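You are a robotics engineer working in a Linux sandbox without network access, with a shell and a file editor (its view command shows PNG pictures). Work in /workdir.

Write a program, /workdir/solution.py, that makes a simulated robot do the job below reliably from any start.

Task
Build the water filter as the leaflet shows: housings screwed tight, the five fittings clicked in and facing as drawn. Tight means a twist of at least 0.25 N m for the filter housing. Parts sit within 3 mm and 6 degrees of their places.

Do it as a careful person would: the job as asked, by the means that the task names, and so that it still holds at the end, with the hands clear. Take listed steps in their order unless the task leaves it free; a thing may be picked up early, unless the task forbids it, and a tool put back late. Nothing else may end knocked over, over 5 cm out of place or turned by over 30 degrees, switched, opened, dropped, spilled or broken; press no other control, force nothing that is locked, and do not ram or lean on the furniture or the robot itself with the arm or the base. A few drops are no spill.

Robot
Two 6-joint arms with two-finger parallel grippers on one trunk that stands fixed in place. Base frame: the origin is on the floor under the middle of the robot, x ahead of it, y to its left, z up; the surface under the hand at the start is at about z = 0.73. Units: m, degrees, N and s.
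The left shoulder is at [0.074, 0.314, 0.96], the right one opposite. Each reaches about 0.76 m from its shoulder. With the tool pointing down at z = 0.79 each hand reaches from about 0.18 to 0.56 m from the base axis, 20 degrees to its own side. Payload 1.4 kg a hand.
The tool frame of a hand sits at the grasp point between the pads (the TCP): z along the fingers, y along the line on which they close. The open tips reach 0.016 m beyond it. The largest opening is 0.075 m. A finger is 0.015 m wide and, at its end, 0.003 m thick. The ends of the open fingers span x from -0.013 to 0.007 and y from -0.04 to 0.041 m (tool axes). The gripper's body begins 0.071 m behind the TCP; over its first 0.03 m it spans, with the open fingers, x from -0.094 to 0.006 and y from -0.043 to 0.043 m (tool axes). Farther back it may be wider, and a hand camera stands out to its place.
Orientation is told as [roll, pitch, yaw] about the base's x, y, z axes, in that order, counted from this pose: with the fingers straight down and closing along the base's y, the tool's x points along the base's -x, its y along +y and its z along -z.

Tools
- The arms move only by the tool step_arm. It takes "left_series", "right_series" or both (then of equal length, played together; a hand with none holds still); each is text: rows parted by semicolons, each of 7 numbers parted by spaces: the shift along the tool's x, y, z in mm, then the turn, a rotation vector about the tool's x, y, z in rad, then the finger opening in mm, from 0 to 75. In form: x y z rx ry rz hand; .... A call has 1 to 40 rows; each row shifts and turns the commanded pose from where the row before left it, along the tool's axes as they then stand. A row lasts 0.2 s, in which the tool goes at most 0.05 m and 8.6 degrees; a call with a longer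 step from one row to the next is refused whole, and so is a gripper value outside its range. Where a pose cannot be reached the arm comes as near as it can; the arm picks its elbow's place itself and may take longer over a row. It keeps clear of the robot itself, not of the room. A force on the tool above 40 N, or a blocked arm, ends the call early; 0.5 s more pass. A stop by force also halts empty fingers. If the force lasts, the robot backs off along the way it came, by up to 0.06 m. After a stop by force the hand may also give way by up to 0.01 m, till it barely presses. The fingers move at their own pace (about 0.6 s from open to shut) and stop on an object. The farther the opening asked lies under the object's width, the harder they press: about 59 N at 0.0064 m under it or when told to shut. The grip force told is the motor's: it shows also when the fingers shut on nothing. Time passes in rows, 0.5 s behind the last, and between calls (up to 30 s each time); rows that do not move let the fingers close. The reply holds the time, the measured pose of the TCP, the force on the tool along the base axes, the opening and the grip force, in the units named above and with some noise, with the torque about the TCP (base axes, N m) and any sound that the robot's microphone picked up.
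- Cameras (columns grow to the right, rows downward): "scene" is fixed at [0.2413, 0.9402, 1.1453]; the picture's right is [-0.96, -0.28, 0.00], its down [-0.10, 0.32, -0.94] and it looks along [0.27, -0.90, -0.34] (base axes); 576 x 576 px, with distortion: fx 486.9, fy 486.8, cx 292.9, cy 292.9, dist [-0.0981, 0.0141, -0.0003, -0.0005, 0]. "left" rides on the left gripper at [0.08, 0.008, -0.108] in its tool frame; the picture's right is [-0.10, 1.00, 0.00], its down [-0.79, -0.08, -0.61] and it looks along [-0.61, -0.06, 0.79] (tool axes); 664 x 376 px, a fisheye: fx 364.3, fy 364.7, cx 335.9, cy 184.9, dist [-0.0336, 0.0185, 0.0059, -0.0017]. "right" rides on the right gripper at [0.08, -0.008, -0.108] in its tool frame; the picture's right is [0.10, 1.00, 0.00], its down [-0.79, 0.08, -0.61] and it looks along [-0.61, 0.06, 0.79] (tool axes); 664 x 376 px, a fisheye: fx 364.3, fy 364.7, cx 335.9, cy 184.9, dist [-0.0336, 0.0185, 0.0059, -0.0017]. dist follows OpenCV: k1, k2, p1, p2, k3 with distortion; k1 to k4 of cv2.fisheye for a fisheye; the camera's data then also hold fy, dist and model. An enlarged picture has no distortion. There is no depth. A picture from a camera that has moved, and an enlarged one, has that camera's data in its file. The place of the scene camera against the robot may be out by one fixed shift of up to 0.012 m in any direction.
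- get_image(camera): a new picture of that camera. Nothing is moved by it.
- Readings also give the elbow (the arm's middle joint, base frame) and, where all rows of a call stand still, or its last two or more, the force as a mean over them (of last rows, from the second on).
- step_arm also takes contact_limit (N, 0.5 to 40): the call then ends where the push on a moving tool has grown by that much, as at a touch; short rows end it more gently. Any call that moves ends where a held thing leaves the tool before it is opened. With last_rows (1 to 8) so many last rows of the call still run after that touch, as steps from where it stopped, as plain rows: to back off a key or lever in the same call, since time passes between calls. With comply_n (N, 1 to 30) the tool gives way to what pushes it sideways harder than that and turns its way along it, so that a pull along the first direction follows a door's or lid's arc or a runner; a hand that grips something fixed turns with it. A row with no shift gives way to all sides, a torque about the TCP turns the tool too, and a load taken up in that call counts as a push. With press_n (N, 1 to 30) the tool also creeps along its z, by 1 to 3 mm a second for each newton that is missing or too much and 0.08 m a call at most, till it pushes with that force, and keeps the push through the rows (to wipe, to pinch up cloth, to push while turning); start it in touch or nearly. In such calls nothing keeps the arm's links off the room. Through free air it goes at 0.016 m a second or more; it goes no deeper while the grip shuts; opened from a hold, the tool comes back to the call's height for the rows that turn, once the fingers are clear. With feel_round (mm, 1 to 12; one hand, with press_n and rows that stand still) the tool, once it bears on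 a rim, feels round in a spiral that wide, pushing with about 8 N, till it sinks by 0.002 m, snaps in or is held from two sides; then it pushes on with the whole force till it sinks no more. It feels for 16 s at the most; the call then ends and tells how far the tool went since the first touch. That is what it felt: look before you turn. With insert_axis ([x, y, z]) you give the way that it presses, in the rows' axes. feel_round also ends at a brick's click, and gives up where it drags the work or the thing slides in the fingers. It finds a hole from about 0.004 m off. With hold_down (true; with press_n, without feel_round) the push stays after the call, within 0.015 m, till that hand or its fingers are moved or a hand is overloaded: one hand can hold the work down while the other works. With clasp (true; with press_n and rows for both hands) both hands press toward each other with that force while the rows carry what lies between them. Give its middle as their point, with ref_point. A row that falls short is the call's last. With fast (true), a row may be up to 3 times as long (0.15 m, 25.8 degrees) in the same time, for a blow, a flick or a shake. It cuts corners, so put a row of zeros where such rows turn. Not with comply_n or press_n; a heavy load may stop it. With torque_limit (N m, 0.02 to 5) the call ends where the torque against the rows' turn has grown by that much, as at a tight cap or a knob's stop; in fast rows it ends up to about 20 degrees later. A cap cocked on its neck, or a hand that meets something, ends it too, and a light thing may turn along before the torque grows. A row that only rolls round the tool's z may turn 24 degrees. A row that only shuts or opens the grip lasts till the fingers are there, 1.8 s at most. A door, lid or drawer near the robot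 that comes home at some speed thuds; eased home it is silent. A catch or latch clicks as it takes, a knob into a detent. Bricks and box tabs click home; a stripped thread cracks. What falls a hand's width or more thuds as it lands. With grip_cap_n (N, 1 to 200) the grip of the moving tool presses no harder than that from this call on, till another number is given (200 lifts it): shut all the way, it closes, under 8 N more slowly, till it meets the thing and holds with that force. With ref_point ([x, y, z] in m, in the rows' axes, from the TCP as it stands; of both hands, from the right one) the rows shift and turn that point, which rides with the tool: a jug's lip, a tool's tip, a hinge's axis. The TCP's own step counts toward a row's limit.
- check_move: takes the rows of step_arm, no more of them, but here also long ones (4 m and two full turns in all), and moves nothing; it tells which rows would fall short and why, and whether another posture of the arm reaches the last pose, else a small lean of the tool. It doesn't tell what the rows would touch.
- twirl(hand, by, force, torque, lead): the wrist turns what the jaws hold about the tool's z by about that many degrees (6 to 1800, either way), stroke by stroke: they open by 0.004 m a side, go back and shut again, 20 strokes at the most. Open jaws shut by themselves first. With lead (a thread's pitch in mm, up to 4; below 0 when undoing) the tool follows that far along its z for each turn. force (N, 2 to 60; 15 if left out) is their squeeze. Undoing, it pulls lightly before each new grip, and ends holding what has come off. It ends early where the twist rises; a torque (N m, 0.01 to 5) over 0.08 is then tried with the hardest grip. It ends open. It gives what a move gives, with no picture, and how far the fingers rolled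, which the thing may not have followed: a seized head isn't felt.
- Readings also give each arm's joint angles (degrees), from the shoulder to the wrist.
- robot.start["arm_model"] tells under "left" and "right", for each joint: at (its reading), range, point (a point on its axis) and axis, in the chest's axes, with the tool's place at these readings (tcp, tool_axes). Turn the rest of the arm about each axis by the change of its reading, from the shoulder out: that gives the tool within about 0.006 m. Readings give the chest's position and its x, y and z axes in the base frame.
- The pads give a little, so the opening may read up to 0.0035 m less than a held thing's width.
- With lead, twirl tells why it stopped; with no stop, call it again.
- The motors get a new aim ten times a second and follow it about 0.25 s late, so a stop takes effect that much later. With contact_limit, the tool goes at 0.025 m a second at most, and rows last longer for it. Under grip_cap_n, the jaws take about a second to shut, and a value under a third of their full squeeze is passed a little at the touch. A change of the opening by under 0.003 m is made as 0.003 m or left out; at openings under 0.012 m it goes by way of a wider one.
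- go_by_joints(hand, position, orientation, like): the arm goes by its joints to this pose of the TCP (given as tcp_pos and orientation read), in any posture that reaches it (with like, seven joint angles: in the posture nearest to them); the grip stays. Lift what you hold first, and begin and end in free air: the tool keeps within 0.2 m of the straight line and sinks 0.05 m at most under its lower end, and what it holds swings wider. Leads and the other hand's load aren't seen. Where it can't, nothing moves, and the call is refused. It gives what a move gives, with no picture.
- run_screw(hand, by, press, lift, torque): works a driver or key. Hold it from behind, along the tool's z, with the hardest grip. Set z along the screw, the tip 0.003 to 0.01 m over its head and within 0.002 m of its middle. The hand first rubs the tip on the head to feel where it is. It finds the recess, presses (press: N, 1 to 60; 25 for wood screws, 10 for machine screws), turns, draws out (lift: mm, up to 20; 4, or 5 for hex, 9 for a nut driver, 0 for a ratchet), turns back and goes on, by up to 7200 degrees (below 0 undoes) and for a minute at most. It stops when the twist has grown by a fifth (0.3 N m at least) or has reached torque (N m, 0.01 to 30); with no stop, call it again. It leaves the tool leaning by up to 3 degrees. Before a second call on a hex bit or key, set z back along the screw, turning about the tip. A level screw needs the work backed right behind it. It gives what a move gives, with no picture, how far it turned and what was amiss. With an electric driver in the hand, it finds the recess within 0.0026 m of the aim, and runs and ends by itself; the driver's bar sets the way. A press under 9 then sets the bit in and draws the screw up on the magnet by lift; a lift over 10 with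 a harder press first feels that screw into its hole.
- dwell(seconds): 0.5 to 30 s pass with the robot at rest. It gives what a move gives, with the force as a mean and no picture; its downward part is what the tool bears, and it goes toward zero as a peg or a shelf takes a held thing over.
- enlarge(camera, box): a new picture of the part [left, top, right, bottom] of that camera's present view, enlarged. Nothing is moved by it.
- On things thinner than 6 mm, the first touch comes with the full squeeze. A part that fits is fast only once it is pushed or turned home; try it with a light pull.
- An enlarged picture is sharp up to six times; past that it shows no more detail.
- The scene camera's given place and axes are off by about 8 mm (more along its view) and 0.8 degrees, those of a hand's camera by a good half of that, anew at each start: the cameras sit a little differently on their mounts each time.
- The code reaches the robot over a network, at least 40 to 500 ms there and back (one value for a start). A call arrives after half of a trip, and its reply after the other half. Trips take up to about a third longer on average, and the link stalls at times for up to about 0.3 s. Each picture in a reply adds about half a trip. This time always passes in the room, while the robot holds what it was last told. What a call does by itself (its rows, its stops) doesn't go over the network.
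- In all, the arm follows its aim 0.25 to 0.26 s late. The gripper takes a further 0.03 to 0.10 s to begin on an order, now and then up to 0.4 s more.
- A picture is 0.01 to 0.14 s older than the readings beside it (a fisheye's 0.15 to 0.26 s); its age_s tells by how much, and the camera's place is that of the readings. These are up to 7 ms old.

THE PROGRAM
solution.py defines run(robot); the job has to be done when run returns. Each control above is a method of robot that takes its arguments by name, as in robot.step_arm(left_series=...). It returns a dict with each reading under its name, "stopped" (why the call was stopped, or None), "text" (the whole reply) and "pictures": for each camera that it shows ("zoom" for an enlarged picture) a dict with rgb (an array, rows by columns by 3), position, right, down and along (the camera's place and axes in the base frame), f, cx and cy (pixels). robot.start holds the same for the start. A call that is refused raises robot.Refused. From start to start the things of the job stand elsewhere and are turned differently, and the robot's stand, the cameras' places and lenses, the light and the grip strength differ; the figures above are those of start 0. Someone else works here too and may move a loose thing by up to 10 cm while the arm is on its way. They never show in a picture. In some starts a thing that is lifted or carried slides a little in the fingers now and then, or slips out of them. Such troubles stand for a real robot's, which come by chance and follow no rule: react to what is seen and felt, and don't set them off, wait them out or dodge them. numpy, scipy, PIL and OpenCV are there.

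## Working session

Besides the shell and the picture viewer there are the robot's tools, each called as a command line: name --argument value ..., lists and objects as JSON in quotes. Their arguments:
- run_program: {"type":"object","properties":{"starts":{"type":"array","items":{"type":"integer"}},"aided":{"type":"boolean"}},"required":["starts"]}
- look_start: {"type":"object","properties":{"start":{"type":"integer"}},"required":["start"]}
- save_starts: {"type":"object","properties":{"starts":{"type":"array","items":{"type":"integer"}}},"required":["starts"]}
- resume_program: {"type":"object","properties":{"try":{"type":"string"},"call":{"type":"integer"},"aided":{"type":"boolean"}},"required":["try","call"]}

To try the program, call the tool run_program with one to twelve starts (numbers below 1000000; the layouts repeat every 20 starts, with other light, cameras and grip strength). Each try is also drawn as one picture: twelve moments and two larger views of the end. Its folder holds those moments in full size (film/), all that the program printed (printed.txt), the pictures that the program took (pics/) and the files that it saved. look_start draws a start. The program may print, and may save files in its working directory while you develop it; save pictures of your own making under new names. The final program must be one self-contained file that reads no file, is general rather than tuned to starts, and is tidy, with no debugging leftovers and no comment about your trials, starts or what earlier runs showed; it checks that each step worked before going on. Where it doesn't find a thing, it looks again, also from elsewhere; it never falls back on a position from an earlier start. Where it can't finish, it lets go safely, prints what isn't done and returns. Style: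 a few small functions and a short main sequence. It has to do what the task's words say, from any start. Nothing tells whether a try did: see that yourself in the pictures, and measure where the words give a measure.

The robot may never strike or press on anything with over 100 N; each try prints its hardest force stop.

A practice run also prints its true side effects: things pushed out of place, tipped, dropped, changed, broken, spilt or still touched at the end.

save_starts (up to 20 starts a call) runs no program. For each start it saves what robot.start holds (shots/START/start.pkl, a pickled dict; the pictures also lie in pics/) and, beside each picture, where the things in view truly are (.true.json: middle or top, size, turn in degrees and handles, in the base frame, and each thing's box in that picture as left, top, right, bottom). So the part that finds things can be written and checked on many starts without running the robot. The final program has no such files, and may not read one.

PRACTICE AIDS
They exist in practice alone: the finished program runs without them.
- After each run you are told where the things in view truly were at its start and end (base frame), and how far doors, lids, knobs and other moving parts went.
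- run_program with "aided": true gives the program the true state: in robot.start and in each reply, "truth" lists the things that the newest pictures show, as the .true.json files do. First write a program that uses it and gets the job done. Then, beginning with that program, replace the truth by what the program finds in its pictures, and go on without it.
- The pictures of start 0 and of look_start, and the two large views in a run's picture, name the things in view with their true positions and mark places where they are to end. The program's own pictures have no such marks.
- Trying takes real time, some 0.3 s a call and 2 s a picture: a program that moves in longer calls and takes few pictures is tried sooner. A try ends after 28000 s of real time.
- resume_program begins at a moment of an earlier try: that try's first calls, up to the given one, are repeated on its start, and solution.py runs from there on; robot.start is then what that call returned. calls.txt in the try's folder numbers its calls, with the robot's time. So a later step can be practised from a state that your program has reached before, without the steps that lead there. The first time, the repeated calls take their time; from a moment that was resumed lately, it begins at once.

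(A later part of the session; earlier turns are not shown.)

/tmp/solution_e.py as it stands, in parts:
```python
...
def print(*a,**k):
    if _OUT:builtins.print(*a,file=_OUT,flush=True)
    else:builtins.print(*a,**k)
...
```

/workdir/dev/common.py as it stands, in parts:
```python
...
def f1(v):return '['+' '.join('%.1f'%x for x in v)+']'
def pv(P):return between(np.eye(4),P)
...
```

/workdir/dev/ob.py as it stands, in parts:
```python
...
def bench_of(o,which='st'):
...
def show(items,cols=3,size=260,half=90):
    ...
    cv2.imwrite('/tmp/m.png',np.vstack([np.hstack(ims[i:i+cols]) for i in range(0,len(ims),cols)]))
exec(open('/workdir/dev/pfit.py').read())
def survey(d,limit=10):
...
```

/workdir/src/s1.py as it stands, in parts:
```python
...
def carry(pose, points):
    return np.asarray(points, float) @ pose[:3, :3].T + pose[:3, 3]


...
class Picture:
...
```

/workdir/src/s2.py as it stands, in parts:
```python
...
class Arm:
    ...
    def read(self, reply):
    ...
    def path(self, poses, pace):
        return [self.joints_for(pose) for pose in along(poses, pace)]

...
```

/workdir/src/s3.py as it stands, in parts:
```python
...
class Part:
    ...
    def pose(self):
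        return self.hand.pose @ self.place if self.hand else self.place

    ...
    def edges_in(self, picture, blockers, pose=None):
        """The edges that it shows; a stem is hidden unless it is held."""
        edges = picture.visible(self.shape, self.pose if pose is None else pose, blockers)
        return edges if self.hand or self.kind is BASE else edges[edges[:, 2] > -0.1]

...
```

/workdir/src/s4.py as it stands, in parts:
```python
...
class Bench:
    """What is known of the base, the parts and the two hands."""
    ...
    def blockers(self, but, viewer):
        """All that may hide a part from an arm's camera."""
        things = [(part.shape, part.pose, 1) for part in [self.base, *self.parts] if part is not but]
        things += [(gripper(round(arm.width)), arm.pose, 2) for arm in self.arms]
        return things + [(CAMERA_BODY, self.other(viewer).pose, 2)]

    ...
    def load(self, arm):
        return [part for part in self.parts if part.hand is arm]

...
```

```bash
cd /workdir; for s in 39 40 35 38; do echo $s; grep "^ZZ" runs/051_start$s/out.txt | awk '{k=$2" "$3; r[k]=r[k] $4; if(!(k in o)){o[k]=++n;ks[n]=k}} END{for(i=1;i<=n;i++){split(ks[i],a," "); if(a[2]==0)printf "\n  %s",a[1]; printf "  v%s:%s",a[2],r[ks[i]]} print ""}'; grep "GAVE\|Trace" runs/051_start$s/out.txt; done; grep -h "^ZZ valve" runs/051_start40/out.txt runs/051_start39/out.txt| sort -s -k3,3 | cut -c10-
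```

```text
39

  valve  v0:200001  v1:010012  v2:200312  v3:111111
  drain  v0:112  v1:210  v2:322  v3:111
  gauge  v0:211  v1:111  v2:111  v3:111
  elbow  v0:211  v1:101  v2:022  v3:101
  tap  v0:222  v1:121  v2:112  v3:122
40

  valve  v0:111030  v1:111111  v2:120010  v3:110121
  drain  v0:220  v1:111  v2:321  v3:011
  gauge  v0:211  v1:111  v2:111  v3:111
  elbow  v0:113  v1:222  v2:223  v3:100
GAVE UP the tap does not come up
35

  valve  v0:220132  v1:112001  v2:013023  v3:110001
  drain  v0:112  v1:110  v2:321  v3:211
  gauge  v0:321  v1:111  v2:111  v3:111
  elbow  v0:110  v1:201  v2:002  v3:011
  tap  v0:222  v1:000  v2:000  v3:100
38

  valve  v0:210112  v1:110111  v2:120111  v3:111111
  drain  v0:111  v1:101  v2:231  v3:011
  gauge  v0:111  v1:111  v2:111  v3:111
  elbow  v0:112  v1:211  v2:011  v3:211
GAVE UP the tap does not come up
0 1 [3.3 1.4 2.0] r[0.5 2.0 -0.9]
0 1 [2.9 1.6 2.5] r[0.4 2.0 -0.7]
0 1 [1.9 2.1 3.0] r[0.3 2.6 -3.5]
0 0 [1.8 1.9 2.7] r[-1.3 1.9 0.2] r[-0.5 3.7 0.1] r[-1.0 3.8 -0.0]
0 3 [2.0 0.5 2.9] r[-1.8 3.2 -0.4] r[-1.4 2.9 -0.3] r[-0.4 2.0 -0.9]
0 0 [1.5 2.0 2.6] r[-0.4 4.1 -0.0] r[-3.0 1.0 -0.2] r[-2.5 2.6 -0.1]
0 2 [3.3 0.6 2.6] r[0.5 1.9 -0.5] r[0.6 0.6 -3.5]
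0 0 [2.1 1.6 3.4] r[-1.8 0.1 0.0] r[-1.1 1.1 0.2] r[-1.5 2.8 0.2]
0 0 [3.4 0.5 3.2] r[-1.8 2.1 0.0] r[-2.9 2.6 0.1] r[-4.2 2.6 0.1]
0 0 [3.0 1.8 2.0] r[1.2 2.7 0.8] r[1.6 2.9 0.5] r[1.4 2.6 0.7]
0 0 [2.0 0.4 2.9] r[-1.4 0.1 -0.1] r[-1.1 0.4 -0.1] r[-1.7 0.6 0.1]
0 1 [2.0 1.0 1.1] r[0.4 1.1 -6.8]
1 1 [2.4 1.0 2.4] [2.1 1.1 -1.2] r[1.3 1.5 -4.5]
1 1 [1.3 1.7 1.9] [2.5 -0.3 0.3] r[0.7 1.0 -3.4]
1 1 [0.6 -0.4 2.2] [1.2 0.3 -0.4] r[0.8 2.6 -3.9]
1 1 [1.5 1.5 2.3] [1.4 1.2 -0.7] r[0.7 1.8 -5.2]
1 1 [0.9 0.5 2.3] [1.7 1.0 -1.2] r[0.7 1.6 -4.6]
1 1 [1.3 -0.2 2.3] [1.3 0.0 1.1] r[0.5 1.1 -2.6]
1 0 [2.4 0.7 2.2] [3.6 -0.7 0.6] r[4.3 0.4 0.8] r[3.9 0.2 1.0]
1 1 [1.1 1.1 2.7] [1.7 -0.4 -0.3] r[1.1 -0.0 -2.7]
1 0 [1.5 0.0 1.9] [4.3 0.9 0.5] r[4.1 0.8 0.9] r[3.4 1.3 0.3]
1 0 [1.0 0.6 2.8] [2.4 1.2 0.8] r[2.7 1.9 0.6] r[2.8 2.0 1.2]
1 1 [1.6 0.8 3.1] [3.4 1.9 0.4] r[0.8 0.3 -1.3]
1 2 [1.6 1.5 2.4] [4.3 0.0 0.5] r[4.6 0.8 0.6] r[0.2 0.5 -1.6]
2 1 [3.1 1.8 1.0] [4.0 1.8 0.3] r[1.6 1.6 -1.3]
2 2 [2.7 2.2 1.0] [3.6 1.5 0.9] r[3.9 2.1 0.4] r[0.9 1.0 -1.1]
2 0 [1.4 1.5 2.1] [3.3 -0.3 0.4] r[3.9 1.0 0.2] r[4.8 1.3 0.1] r[2.9 -1.2 0.5]
2 0 [2.8 1.8 4.0] [5.8 1.4 0.1] r[5.7 2.2 0.3] r[4.6 -0.2 0.3] r[2.6 -0.5 0.3]
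2 1 [2.9 0.8 3.9] [3.9 1.0 0.3] r[0.4 1.9 -1.4]
2 0 [2.3 1.8 2.9] [4.1 2.0 2.6] r[4.7 2.9 2.6] r[4.0 2.5 2.3] r[0.1 1.7 0.9]
2 2 [2.5 1.3 2.9] [4.5 1.0 0.9] r[1.9 1.6 -0.0] r[0.5 0.6 -3.0]
2 0 [3.7 1.8 3.2] [4.1 0.8 0.5] r[4.6 1.6 0.6] r[4.2 1.4 0.5] r[4.0 1.2 0.6]
2 0 [3.5 2.0 2.6] [5.1 1.9 0.8] r[5.4 2.5 0.6] r[4.2 2.8 0.6] r[3.9 2.3 0.8]
2 3 [2.1 0.2 3.3] [4.0 1.0 0.8] r[4.3 1.7 0.5] r[3.8 1.4 0.8] r[0.1 0.0 -1.9]
2 1 [2.1 1.2 1.2] [2.3 1.3 0.6] r[0.9 -0.2 -3.0]
2 2 [3.2 0.2 3.2] [3.5 0.1 0.1] r[3.9 0.9 0.3] r[0.1 0.5 -1.3]
3 1 [3.2 1.6 0.0] r[1.2 1.2 -6.3]
3 1 [1.8 -0.8 0.4] r[0.6 0.7 -3.6]
3 0 [3.4 -0.9 0.6] r[3.8 0.7 0.5] r[2.6 0.1 0.4]
3 1 [2.4 0.7 -0.0] r[0.9 2.0 -3.4]
3 2 [3.6 -0.8 1.0] r[3.2 0.3 0.4] r[0.1 2.2 -1.2]
3 1 [1.5 1.0 1.6] r[0.6 1.5 -2.2]
3 1 [2.5 0.3 0.4] r[0.7 0.7 -5.3]
3 1 [2.0 -0.6 -0.1] r[0.9 0.3 -1.3]
3 1 [2.1 -0.1 0.2] r[1.0 -0.5 -4.7]
3 1 [2.5 1.1 0.3] r[0.4 -0.1 -5.4]
3 1 [0.8 -0.8 -0.8] r[1.1 0.0 -2.8]
3 1 [1.3 -2.4 -0.5] r[0.3 0.5 -1.4]
```

```bash
cd /workdir; for s in 39 40 35 38; do grep -A4 "HOLD tap" runs/051_start$s/out.txt | cut -c1-160; done; grep -h -A2 "HOLD tap .* z 42" runs/050_start*/out.txt | grep "take\|HOLD" | cut -c1-160; for s in 40 38; do python3 - <<E
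import pickle,re
L=pickle.load(open('runs/051_start$s/log.pkl','rb'))
n=int(re.findall(r' (\d+) take b.* tap',open('runs/051_start$s/out.txt').read())[0])
for e in L[n-6:n]:print(e['n'],e['call'],e['r'].get('right_tcp_pos'),e['r'].get('right_orientation'),e['r'].get('right_ft_force'),e['r'].get('right_width'))
E
done
```

```text
HOLD tap right z 42 lean 55 head -20 spin 0 mark -10.1
 912 seize b0.99 [-0.8 2.5 0.2] tap 0.62 d[2.4 -1.1 -0.1] at[-51.1 -231.1 -14.1 0.5 -0.0 -1.6]  w30.8
 920 take b0.98 [-0.4 0.2 0.0] tap 0.75 d[-2.3 0.2 0.4] at[-53.0 -231.4 27.1 0.6 -1.0 -3.8]  w11.1
  eye [-67.9 109.7 178.2]
 924 trial b0.98 [0.9 -0.3 -0.2] [0.5 1.0 0.8] tap 0.81 d[0.7 -0.7 -0.4] at[-49.9 -125.2 27.0 -0.7 3.3 -3.1]  w11.1
HOLD tap right z 42 lean 55 head -20 spin 0 mark -10.2
 892 seize b0.98 [-0.5 2.4 0.1] tap 0.64 d[3.5 -1.6 0.1] at[-50.0 -231.6 -13.9 0.8 -0.1 -0.9]  w30.7
 903 take b1.00 [0.6 -1.8 -0.3] tap 0.63 d[34.4 -2.2 26.5] at[-52.6 -234.4 -18.3 -2.0 -1.0 -2.7]  w10.9
GAVE UP the tap does not come up
    ~ 908 sink -19 [-0.8 -1.3 0.1] M -0.07 w10.9
HOLD tap right z 42 lean 55 head -20 spin 0 mark -11.7
 835 seize b0.98 [0.6 1.7 0.6] tap 0.65 d[3.4 -1.3 0.2] at[-50.1 -231.3 -13.8 0.8 -0.1 0.6]  w30.7
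 844 take b0.99 [-0.6 0.5 -0.3] tap 0.59 d[-2.0 0.0 -0.5] at[-51.7 -231.0 25.6 -0.1 0.2 1.2]  w10.9
  eye [-68.2 112.2 179.6]
 848 trial b0.98 [0.9 -1.6 0.2] [-1.9 1.1 1.2] tap 0.82 d[1.4 -0.9 -1.5] at[-51.5 -124.8 30.8 0.3 4.1 -7.4]  w10.9
HOLD tap right z 42 lean 55 head -20 spin 0 mark -10.5
 801 seize b0.96 [-4.3 4.2 0.7] tap 0.60 d[2.8 -2.0 0.1] at[-50.7 -232.0 -13.9 0.6 -0.1 3.4]  w30.7
 809 take b0.95 [2.1 -1.7 -0.0] tap 0.70 d[-0.2 -0.3 -4.6] at[-51.4 -230.3 -9.1 2.3 6.5 1.8]  w10.8
GAVE UP the tap does not come up
    ~ 815 sink -15 [-1.9 0.0 4.7] M 0.03 w10.8
HOLD tap right z 42 lean 55 head -20 spin 0 mark -10.8
 931 take b1.00 [0.0 0.3 -0.1] tap 0.75 d[-0.7 -0.1 1.3] at[-50.7 -229.0 24.2 -0.6 -1.6 5.2]  w10.9
HOLD tap right z 42 lean 55 head -20 spin 0 mark -10.1
 916 take b1.00 [0.2 -0.6 -0.1] tap 0.78 d[-1.2 -0.2 1.4] at[-50.9 -230.9 24.9 -0.3 -1.5 -1.3]  w10.8
HOLD tap right z 42 lean 55 head -20 spin 0 mark -9.6
 947 take b1.00 [-0.2 0.4 -0.2] tap 0.68 d[-1.8 -0.5 0.9] at[-51.4 -230.6 25.3 -0.0 -0.8 5.6]  w11.0
HOLD tap right z 42 lean 55 head -20 spin 0 mark -12.6
HOLD tap right z 42 lean 55 head -20 spin 0 mark -15.4
 1112 take b0.98 [-0.5 0.2 -1.1] tap 0.60 d[-2.6 -0.5 1.5] at[-32.2 -231.7 23.6 2.0 1.2 -15.2]  w10.9
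HOLD tap right z 42 lean 55 head -20 spin 0 mark -10.0
 943 take b1.00 [0.5 -0.1 0.0] tap 0.71 d[-1.3 -0.4 2.3] at[-53.1 -232.1 24.9 -0.5 -0.2 6.2]  w10.9
HOLD tap left z 42 lean 55 head -0 spin 0 mark -11.6
HOLD tap right z 42 lean 55 head -20 spin 0 mark -9.8
 924 take b1.00 [0.2 1.2 -0.1] tap 0.65 d[-1.7 -0.3 1.5] at[-47.3 -229.9 27.4 0.4 -0.8 3.1]  w10.7
HOLD tap right z 42 lean 55 head -20 spin 0 mark -10.2
 948 take b0.99 [-0.3 -0.9 -0.9] tap 0.67 d[-2.2 0.8 1.0] at[-49.2 -228.7 26.5 0.7 -2.5 0.1]  w10.8
HOLD tap right z 42 lean 55 head -20 spin 0 mark -10.1
 999 take b0.96 [-0.5 2.5 -0.2] tap 0.88 d[-1.8 -0.2 0.9] at[-51.0 -230.2 26.4 -0.0 -2.3 -2.1]  w10.9
HOLD tap right z 42 lean 55 head -20 spin 0 mark -8.9
 906 take b0.99 [0.4 1.2 0.3] tap 0.63 d[-2.6 -0.2 1.8] at[-48.9 -230.4 27.4 0.6 -1.3 5.0]  w11.0
HOLD tap right z 42 lean 55 head -20 spin 0 mark -10.3
 949 take b1.00 [-1.4 -0.3 -0.8] tap 0.90 d[-1.6 -0.3 1.1] at[-54.3 -231.6 25.2 0.4 -0.4 -4.2]  w11.0
HOLD tap right z 42 lean 55 head -20 spin 0 mark -10.0
 1029 take b1.00 [-0.1 -1.4 -0.2] tap 0.84 d[-1.8 -0.7 0.0] at[-54.2 -231.2 24.8 -0.1 -2.0 0.8]  w10.9
898 step_arm [0.4724, -0.1669, 0.8124] [0.5, -57.1, -19.4] [1.4, 0.7, -1.7] 0.0307
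899 step_arm [0.4736, -0.1652, 0.8127] [2.0, -57.1, -20.4] [-1.1, -0.7, 1.0] 0.0109
900 step_arm [0.4736, -0.1652, 0.8127] [2.0, -57.1, -20.4] [0.2, -1.0, -0.2] 0.0109
901 step_arm [0.4721, -0.1662, 0.833] [1.6, -56.8, -20.1] [0.0, 0.8, -1.5] 0.0109
902 step_arm [0.4702, -0.1667, 0.8524] [1.1, -56.5, -19.6] [-1.4, 0.3, -0.1] 0.0109
903 get_image None None None None
804 step_arm [0.4814, -0.1751, 0.8024] [-0.6, -56.3, -17.7] [-1.9, -1.2, -0.4] 0.0307
805 step_arm [0.4819, -0.1736, 0.8027] [-0.1, -56.2, -17.7] [-0.7, 0.2, -0.1] 0.0108
806 step_arm [0.4819, -0.1736, 0.8027] [-0.1, -56.2, -17.7] [-0.1, 0.9, -0.5] 0.0108
807 step_arm [0.4824, -0.1724, 0.8044] [0.5, -54.5, -18.4] [7.6, 2.0, -7.5] 0.0108
808 step_arm [0.4838, -0.1733, 0.8057] [1.4, -52.8, -19.4] [9.3, 2.1, -11.4] 0.0108
809 get_image None None None None
```

```bash
cd /workdir; export OMP_NUM_THREADS=1; cat > /tmp/t3.py <<'E'
import sys;sys.path.insert(0,'/workdir/dev')
from ob import *
obs=[o for o in pickle.load(open('runs/051_start40/obs.pkl','rb')) if o['tag']=='take' and o['parts'][0]=='tap']
o=obs[0];b,P,arms=bench_of(o);p=P['tap']
m=Bench.match
def match(b,arms,pics,parts,*a):
    r=m(b,arms,pics,parts,*a);print(r.tolist(),f1(pv(parts[1].pose)));pic=pics[0]
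    items.append((Picture(pic.data,pic.pose.copy()),[(p.edges_in(pic,b.blockers(p,arms[0])),p.pose)],carry(P0,(0,-20,45)),''));return r
items=[];P0=p.pose
Bench.match=match
S._obs(b,arms,[p]);show(items,3,520,190)
E
python3 /tmp/t3.py
```

```text
[[116.5, 116.5], [28.7, 60.39999999999999]] [-50.4 -232.5 23.7 0.4 0.0 -1.6]
[[116.5, 116.5], [31.682169113553012, 50.293571067724656]] [-52.6 -234.4 -18.3 -2.0 -1.0 -2.7]
[[114.5, 116.5], [28.7, 60.39999999999999]] [-50.2 -232.6 23.4 0.5 0.0 -1.5]
```

View /tmp/m.png

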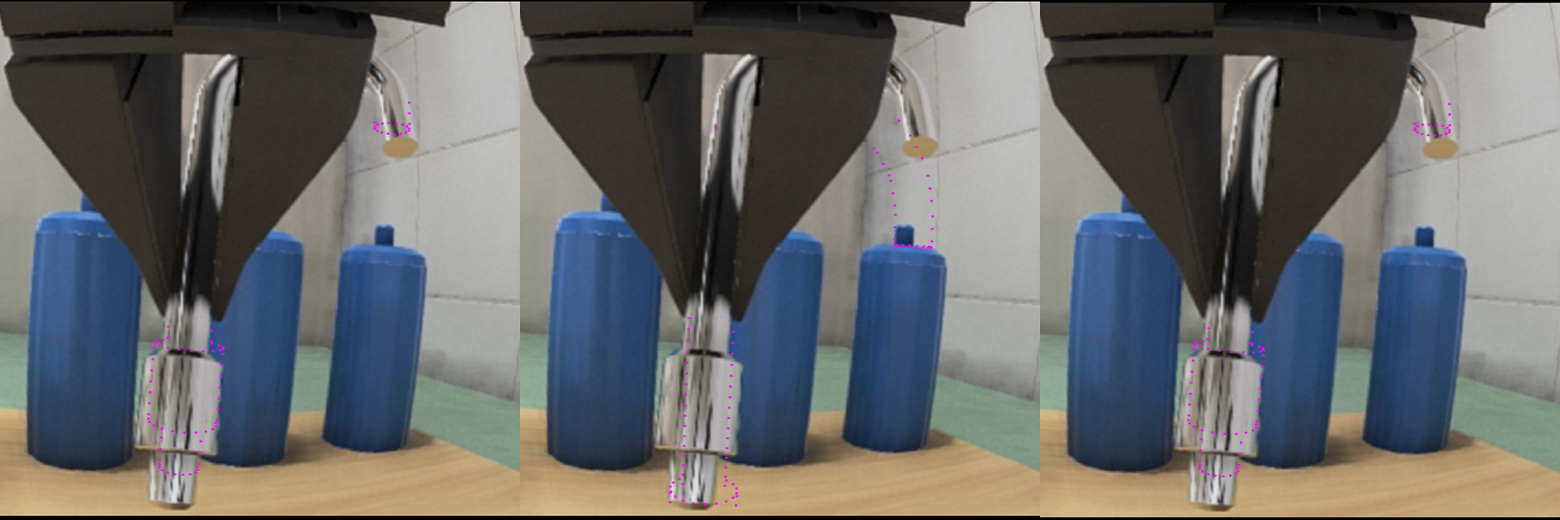

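```bash
cd /workdir; grep -H -B1 "has slid\|does not come up" runs/0[345]*/out.txt | grep take | cut -c1-200; echo; for f in runs/04[0-5]*/out.txt runs/050*/out.txt; do awk -v f=$f '/ (take|bring|enter|hook_ring|fit_ring) b/{match($0,/ d\[[^]]*\]/);s=substr($0,RSTART+3,RLENGTH-4);split(s,a," ");if(a[1]^2+a[2]^2+a[3]^2>49)print f,$0}' $f; done | cut -c6-200
```

```text
runs/045_start20/out.txt- 297 take b0.00 [0.0 0.0 -0.0] housing 2 0.87 d[5.3 -0.2 -11.7] at[42.6 -378.5 -1.6 -0.2 4.1 0.0] T56,-378,65/-90.0/2 w52.8
runs/049_start2/out.txt- 259 take b0.99 [1.6 1.1 -1.1] tap 0.62 d[1.4 -0.1 -6.1] at[-49.7 -230.3 -9.9 3.8 6.2 4.2]  w10.8
runs/051_start38/out.txt- 809 take b0.95 [2.1 -1.7 -0.0] tap 0.70 d[-0.2 -0.3 -4.6] at[-51.4 -230.3 -9.1 2.3 6.5 1.8]  w10.8
runs/051_start40/out.txt- 903 take b1.00 [0.6 -1.8 -0.3] tap 0.63 d[34.4 -2.2 26.5] at[-52.6 -234.4 -18.3 -2.0 -1.0 -2.7]  w10.9

044_start2/out.txt  549 enter b0.88 [0.6 -1.2 -0.3] [-0.0 -0.0 0.0] tap 0.76 d[38.3 -1.0 28.1] at[-43.0 -122.0 -24.4 -1.5 -1.1 -0.9]  w10.8
044_start2/out.txt  581 enter b0.80 [-0.7 1.0 -0.2] tap 0.46 d[-3.9 3.3 4.8] at[-38.7 -121.3 24.8 1.3 -2.0 -0.1]  w10.8
045_start20/out.txt  297 take b0.00 [0.0 0.0 -0.0] housing 2 0.87 d[5.3 -0.2 -11.7] at[42.6 -378.5 -1.6 -0.2 4.1 0.0] T56,-378,65/-90.0/2 w52.8
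045_start30/out.txt  167 take b0.00 [0.0 -0.0 -0.0] carbon ca 0.67 d[7.4 -0.1 6.6] at[55.4 369.3 -8.7 0.2 0.2 0.1] T56,367,42/-89.0/1 w33.2
045_start31/out.txt  912 enter b0.90 [1.0 -2.1 -0.6] [-0.5 -0.4 0.7] elbow 0.65 d[3.7 -0.1 -9.1] at[-48.9 114.2 26.4 0.1 -0.7 -16.5] T-46,122,35/-107.0/4 w18.6
050_start33/out.txt  872 bring b0.96 [0.4 0.3 0.5] [-0.7 0.5 -0.4] elbow 0.72 d[3.9 -0.4 -9.8] at[-52.0 113.0 42.3 -0.7 0.4 -17.2] T-48,123,51/-109.0/4 w18.7
050_start35/out.txt  727 enter b0.98 [0.0 1.5 -0.9] [0.2 0.2 0.0] brace 0.73 d[-7.7 -0.2 8.8] at[34.6 -11.7 140.9 0.4 -7.7 -0.3] T26,-17,147/-93.0/9 0.71 0.85 0.97 w26.8
```

```bash
cd /workdir; for s in 42 43; do grep -n -B8 -A16 "arm was blocked" runs/050_start$s/out.txt | cut -c1-230; echo; done; grep -n -B12 -A12 "no free way" runs/050_start36/out.txt | cut -c1-200
```

```text
284-    rub 753 [-0.7 0.7 -1.0 0.2 0.2 -0.3]
285-    push 755 -4 [-0.1 -0.2 -0.3 -0.2 0.1 -0.1]
286-    push 760 -4 [-0.4 0.8 2.3 0.0 0.2 -0.1]
287-STEP fit_fitting_drain call 761 t1860 cpu169
288-    push 763 -10 [-0.7 0.6 -0.6 -0.3 0.3 0.0]
289-    push 765 -24 [-0.7 0.5 -0.5 -0.1 0.1 -0.1]
290-    push 767 -28 [-0.8 0.7 -1.5 0.1 0.2 -0.1]
291-    push 769 -32 [0.8 -0.7 -1.2 -0.1 0.3 -0.2]
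292:  # 770 stopped in row 12 (right hand): the arm was blocked (hand on something {'stopped in row 12 (right hand)': 'the arm was blocked (hand on something outside); the commanded pose is now the measured one'}
293-    push 773 -36 [-1.9 1.7 -2.9 -0.1 0.3 0.3]
294-  # 775  {'right hand out of reach, approached as far as the arm can': "row 1 (row 1: the arm can't take that pose from this posture; short by 0.0 m and 3.0 degrees)", 'heard': 'snap'}
295-Trying again: the right arm was held up (row 1 (row 1: the arm can't take that pose from this posture; short by 0.0 m and 3.0 degrees)).
296-STEP start_fitting_valve call 788 t1923 cpu170
297-HOLD valve right z 24 lean 35 head -0 spin 0 mark -6.8
298- 790 seize b0.99 [-0.3 2.1 -0.8] valve 0.93 d[0.9 -1.3 0.5] at[-146.4 -255.9 -14.2 -0.1 0.4 0.2]  w57.4
299- 797 take b0.97 [-0.3 -0.7 -0.1] valve 0.71 d[1.2 -0.0 -3.3] at[-144.7 -254.4 33.7 0.2 0.5 -0.2]  w37.2
300-  eye [-106.9 149.0 74.7]
301- 801 bring b0.95 [1.0 -2.4 -0.6] [-2.2 -0.4 -0.3] valve 0.81 d[-2.0 0.2 2.5] at[-43.1 -60.7 37.0 0.5 -2.4 0.1]  w37.2
302- 804 enter b0.93 [-0.5 0.4 0.2] [0.1 -0.1 0.1] valve 0.77 d[-0.0 0.2 -0.0] at[-45.0 -59.7 22.4 -0.1 -0.6 -0.1]  w37.2
303-    rub 808 [-2.6 0.3 1.4 -0.0 0.2 0.2]
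304-    push 810 -4 [1.2 -1.0 4.4 -0.0 -0.3 -0.2]
305- 815 enter b0.94 [0.2 -0.6 0.2] [1.1 -0.3 0.9] valve 0.82 d[-0.4 -0.1 0.3] at[-45.3 -60.9 21.1 0.0 -0.6 -0.2]  w37.2
306-    rub 818 [-0.7 1.1 0.7 0.2 0.3 -0.2]
307-    push 820 -4 [1.2 -1.3 0.1 -0.2 -0.2 -0.2]
308-    push 823 -4 [-0.7 1.8 1.9 0.1 -0.1 0.1]

321-    rub 841 [-0.3 -0.0 0.2 0.1 0.2 -0.2]
322-    push 843 -4 [0.5 -0.4 -2.5 -0.2 0.1 -0.1]
323-    push 846 -4 [1.2 -1.6 -0.5 -0.0 -0.0 -0.3]
324-STEP fit_fitting_drain call 847 t1943 cpu179
325-    push 849 -10 [0.2 -0.3 0.0 -0.1 -0.0 -0.2]
326-    push 851 -24 [0.8 -1.7 -0.4 -0.3 -0.1 -0.3]
327-    push 853 -28 [1.2 -1.6 -0.4 -0.1 -0.2 -0.3]
328-    push 855 -32 [0.0 -0.8 -1.3 -0.1 -0.0 -0.1]
329:  # 856 stopped in row 12 (right hand): the arm was blocked (hand on something {'stopped in row 12 (right hand)': 'the arm was blocked (hand on something outside); the commanded pose is now the measured one'}
330-    push 859 -36 [-1.6 0.1 -2.3 0.5 0.6 -0.3]
331-  # 861  {'right hand out of reach, approached as far as the arm can': "row 1 (row 1: the arm can't take that pose from this posture; short by 0.0 m and 3.0 degrees)", 'heard': 'snap'}
332-Trying again: the right arm was held up (row 1 (row 1: the arm can't take that pose from this posture; short by 0.0 m and 3.0 degrees)).
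333-STEP start_fitting_valve call 874 t2001 cpu179
334-HOLD valve right z 24 lean 35 head -0 spin 0 mark -6.4
335- 876 seize b0.99 [0.1 0.1 -0.3] valve 0.92 d[0.9 -0.4 0.3] at[-146.7 -255.2 -14.0 -0.1 0.1 0.5]  w56.6
336- 882 take b0.98 [-0.1 0.7 -0.1] valve 0.59 d[-0.6 -0.5 -1.7] at[-144.8 -254.1 32.1 -0.0 -0.6 0.6]  w37.1
337-  eye [-102.9 152.4 75.4]
338- 886 bring b0.95 [0.3 -0.6 0.2] [-0.4 -0.1 -0.8] valve 0.80 d[-0.9 0.3 1.3] at[-44.2 -58.9 36.4 -0.0 -1.9 -0.2]  w37.1
339- 889 enter b0.93 [-0.7 0.9 -0.2] [0.1 -0.1 0.0] valve 0.73 d[0.1 -0.1 -0.3] at[-44.9 -59.0 22.6 0.3 -1.0 -0.1]  w37.1
340-    rub 892 [-4.0 0.1 2.0 0.1 0.7 0.2]
341-    push 894 -4 [-0.2 -0.2 4.7 -0.1 -0.1 0.0]
342- 899 enter b0.94 [0.6 -0.3 0.0] [1.0 0.2 0.6] valve 0.76 d[-0.2 0.1 0.1] at[-45.4 -59.7 22.2 -0.1 -0.6 -0.3]  w37.1
343-    rub 901 [-0.7 -0.9 1.2 0.2 0.3 -0.3]
344-    push 903 -4 [1.9 1.5 4.8 0.2 -0.7 -0.1]
345-    rub 904 [0.2 -0.4 0.0 0.2 -0.3 -0.3]

52-    rub 85 [-10.1 1.7 5.6 1.2 1.9 -0.3]
53- 88 press_ring b0.89 [0.7 1.3 -0.3] w50.7
54-    down 1.00 T34,1,2/-133.0/0
55-STEP fit_ring_ring1 call 89 t215 cpu105
56-HOLD ring 1 left z 18 lean 36 head 10 spin -40 mark -26.1
57- 91 seize b0.84 [-0.6 -1.6 -1.2] ring 1 0.78 d[0.0 0.2 0.5] at[-138.7 369.0 -21.6 0.1 -0.2 -0.0] T-138,368,-20/-90.0/0 w17.7
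58- 101 take b0.76 [-0.4 -0.3 -0.5] ring 1 0.72 d[-0.1 1.3 -1.3] at[-135.1 371.0 25.7 0.1 -0.9 0.0] T-134,371,27/-94.0/1 w4.7
59- 103 hook_ring b0.84 [0.9 1.8 -0.6] ring 1 0.74 d[0.5 0.2 -0.7] at[31.7 -92.8 49.6 20.2 -4.4 -39.3] T32,-95,51/-134.0/20 w4.7
60-    ~ 107 hook_ring -30 [-4.1 -7.3 -3.1] M 0.05 w4.7
61-    ~ 108 hook_ring -30 [-4.4 -7.8 0.2] M -0.05 w4.4
62- 109 hook_ring b0.81 [-0.1 0.9 0.0] ring 1 0.69 d[0.1 0.0 0.2] at[34.3 -83.7 11.4 6.5 -1.6 -40.9] T36,-85,13/-135.0/7 w4.4
63- 113 leave b0.90 [0.4 -0.3 0.6] ring 1 0.45 d[0.0 0.0 0.0] at[34.5 -85.0 0.0 0.0 -0.0 0.0] T34,-84,2/-135.0/0 w18.5
64:Trying again: no free way for the left hand.
65-HOLD ring 1 right z 18 lean 36 head 10 spin 10 mark -27.9
66-    rub 124 [-9.8 -3.6 4.1 -1.1 2.0 0.0]
67- 128 press_ring b0.84 [2.4 -0.8 0.6] w49.9
68-    down 0.97 T34,-84,2/-135.0/0
69-STEP fit_on_peg_sedimentcartridge call 129 t316 cpu109
70-HOLD sediment cartridge left z 64 lean 34 head 10 spin -20 mark -0.5
71- 132 seize b0.77 [-0.1 0.3 -0.3] sediment  0.71 d[-0.7 -0.5 -0.0] at[62.3 290.5 -30.0 0.1 0.1 -0.0] T62,290,21/-90.0/0 w54.6
72- 140 take b0.68 [-0.1 0.5 0.1] sediment  0.85 d[-1.2 0.6 -0.7] at[59.8 290.2 7.2 0.3 -0.7 -0.1] T60,290,57/-90.0/1 w32.5
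73- 142 bring b0.91 [0.7 1.0 -0.1] sediment  0.81 d[-0.1 0.0 -0.1] at[32.5 84.3 45.1 0.3 -0.1 -19.9] T34,84,95/-110.0/2 w32.5
74- 144 enter b0.93 [-0.6 -2.1 -0.1] sediment  0.82 d[-0.0 -0.0 0.1] at[32.2 85.0 29.8 -0.2 0.5 -19.8] T34,85,80/-110.0/2 w32.5
75-    rub 146 [-2.0 0.9 1.0 0.3 0.0 -0.0]
76- 150 enter b0.92 [0.4 0.2 -0.1] sediment  0.82 d[-0.1 -0.1 -0.0] at[35.7 86.3 30.4 -0.1 0.1 -19.9] T36,86,81/-110.0/2 w32.5
```

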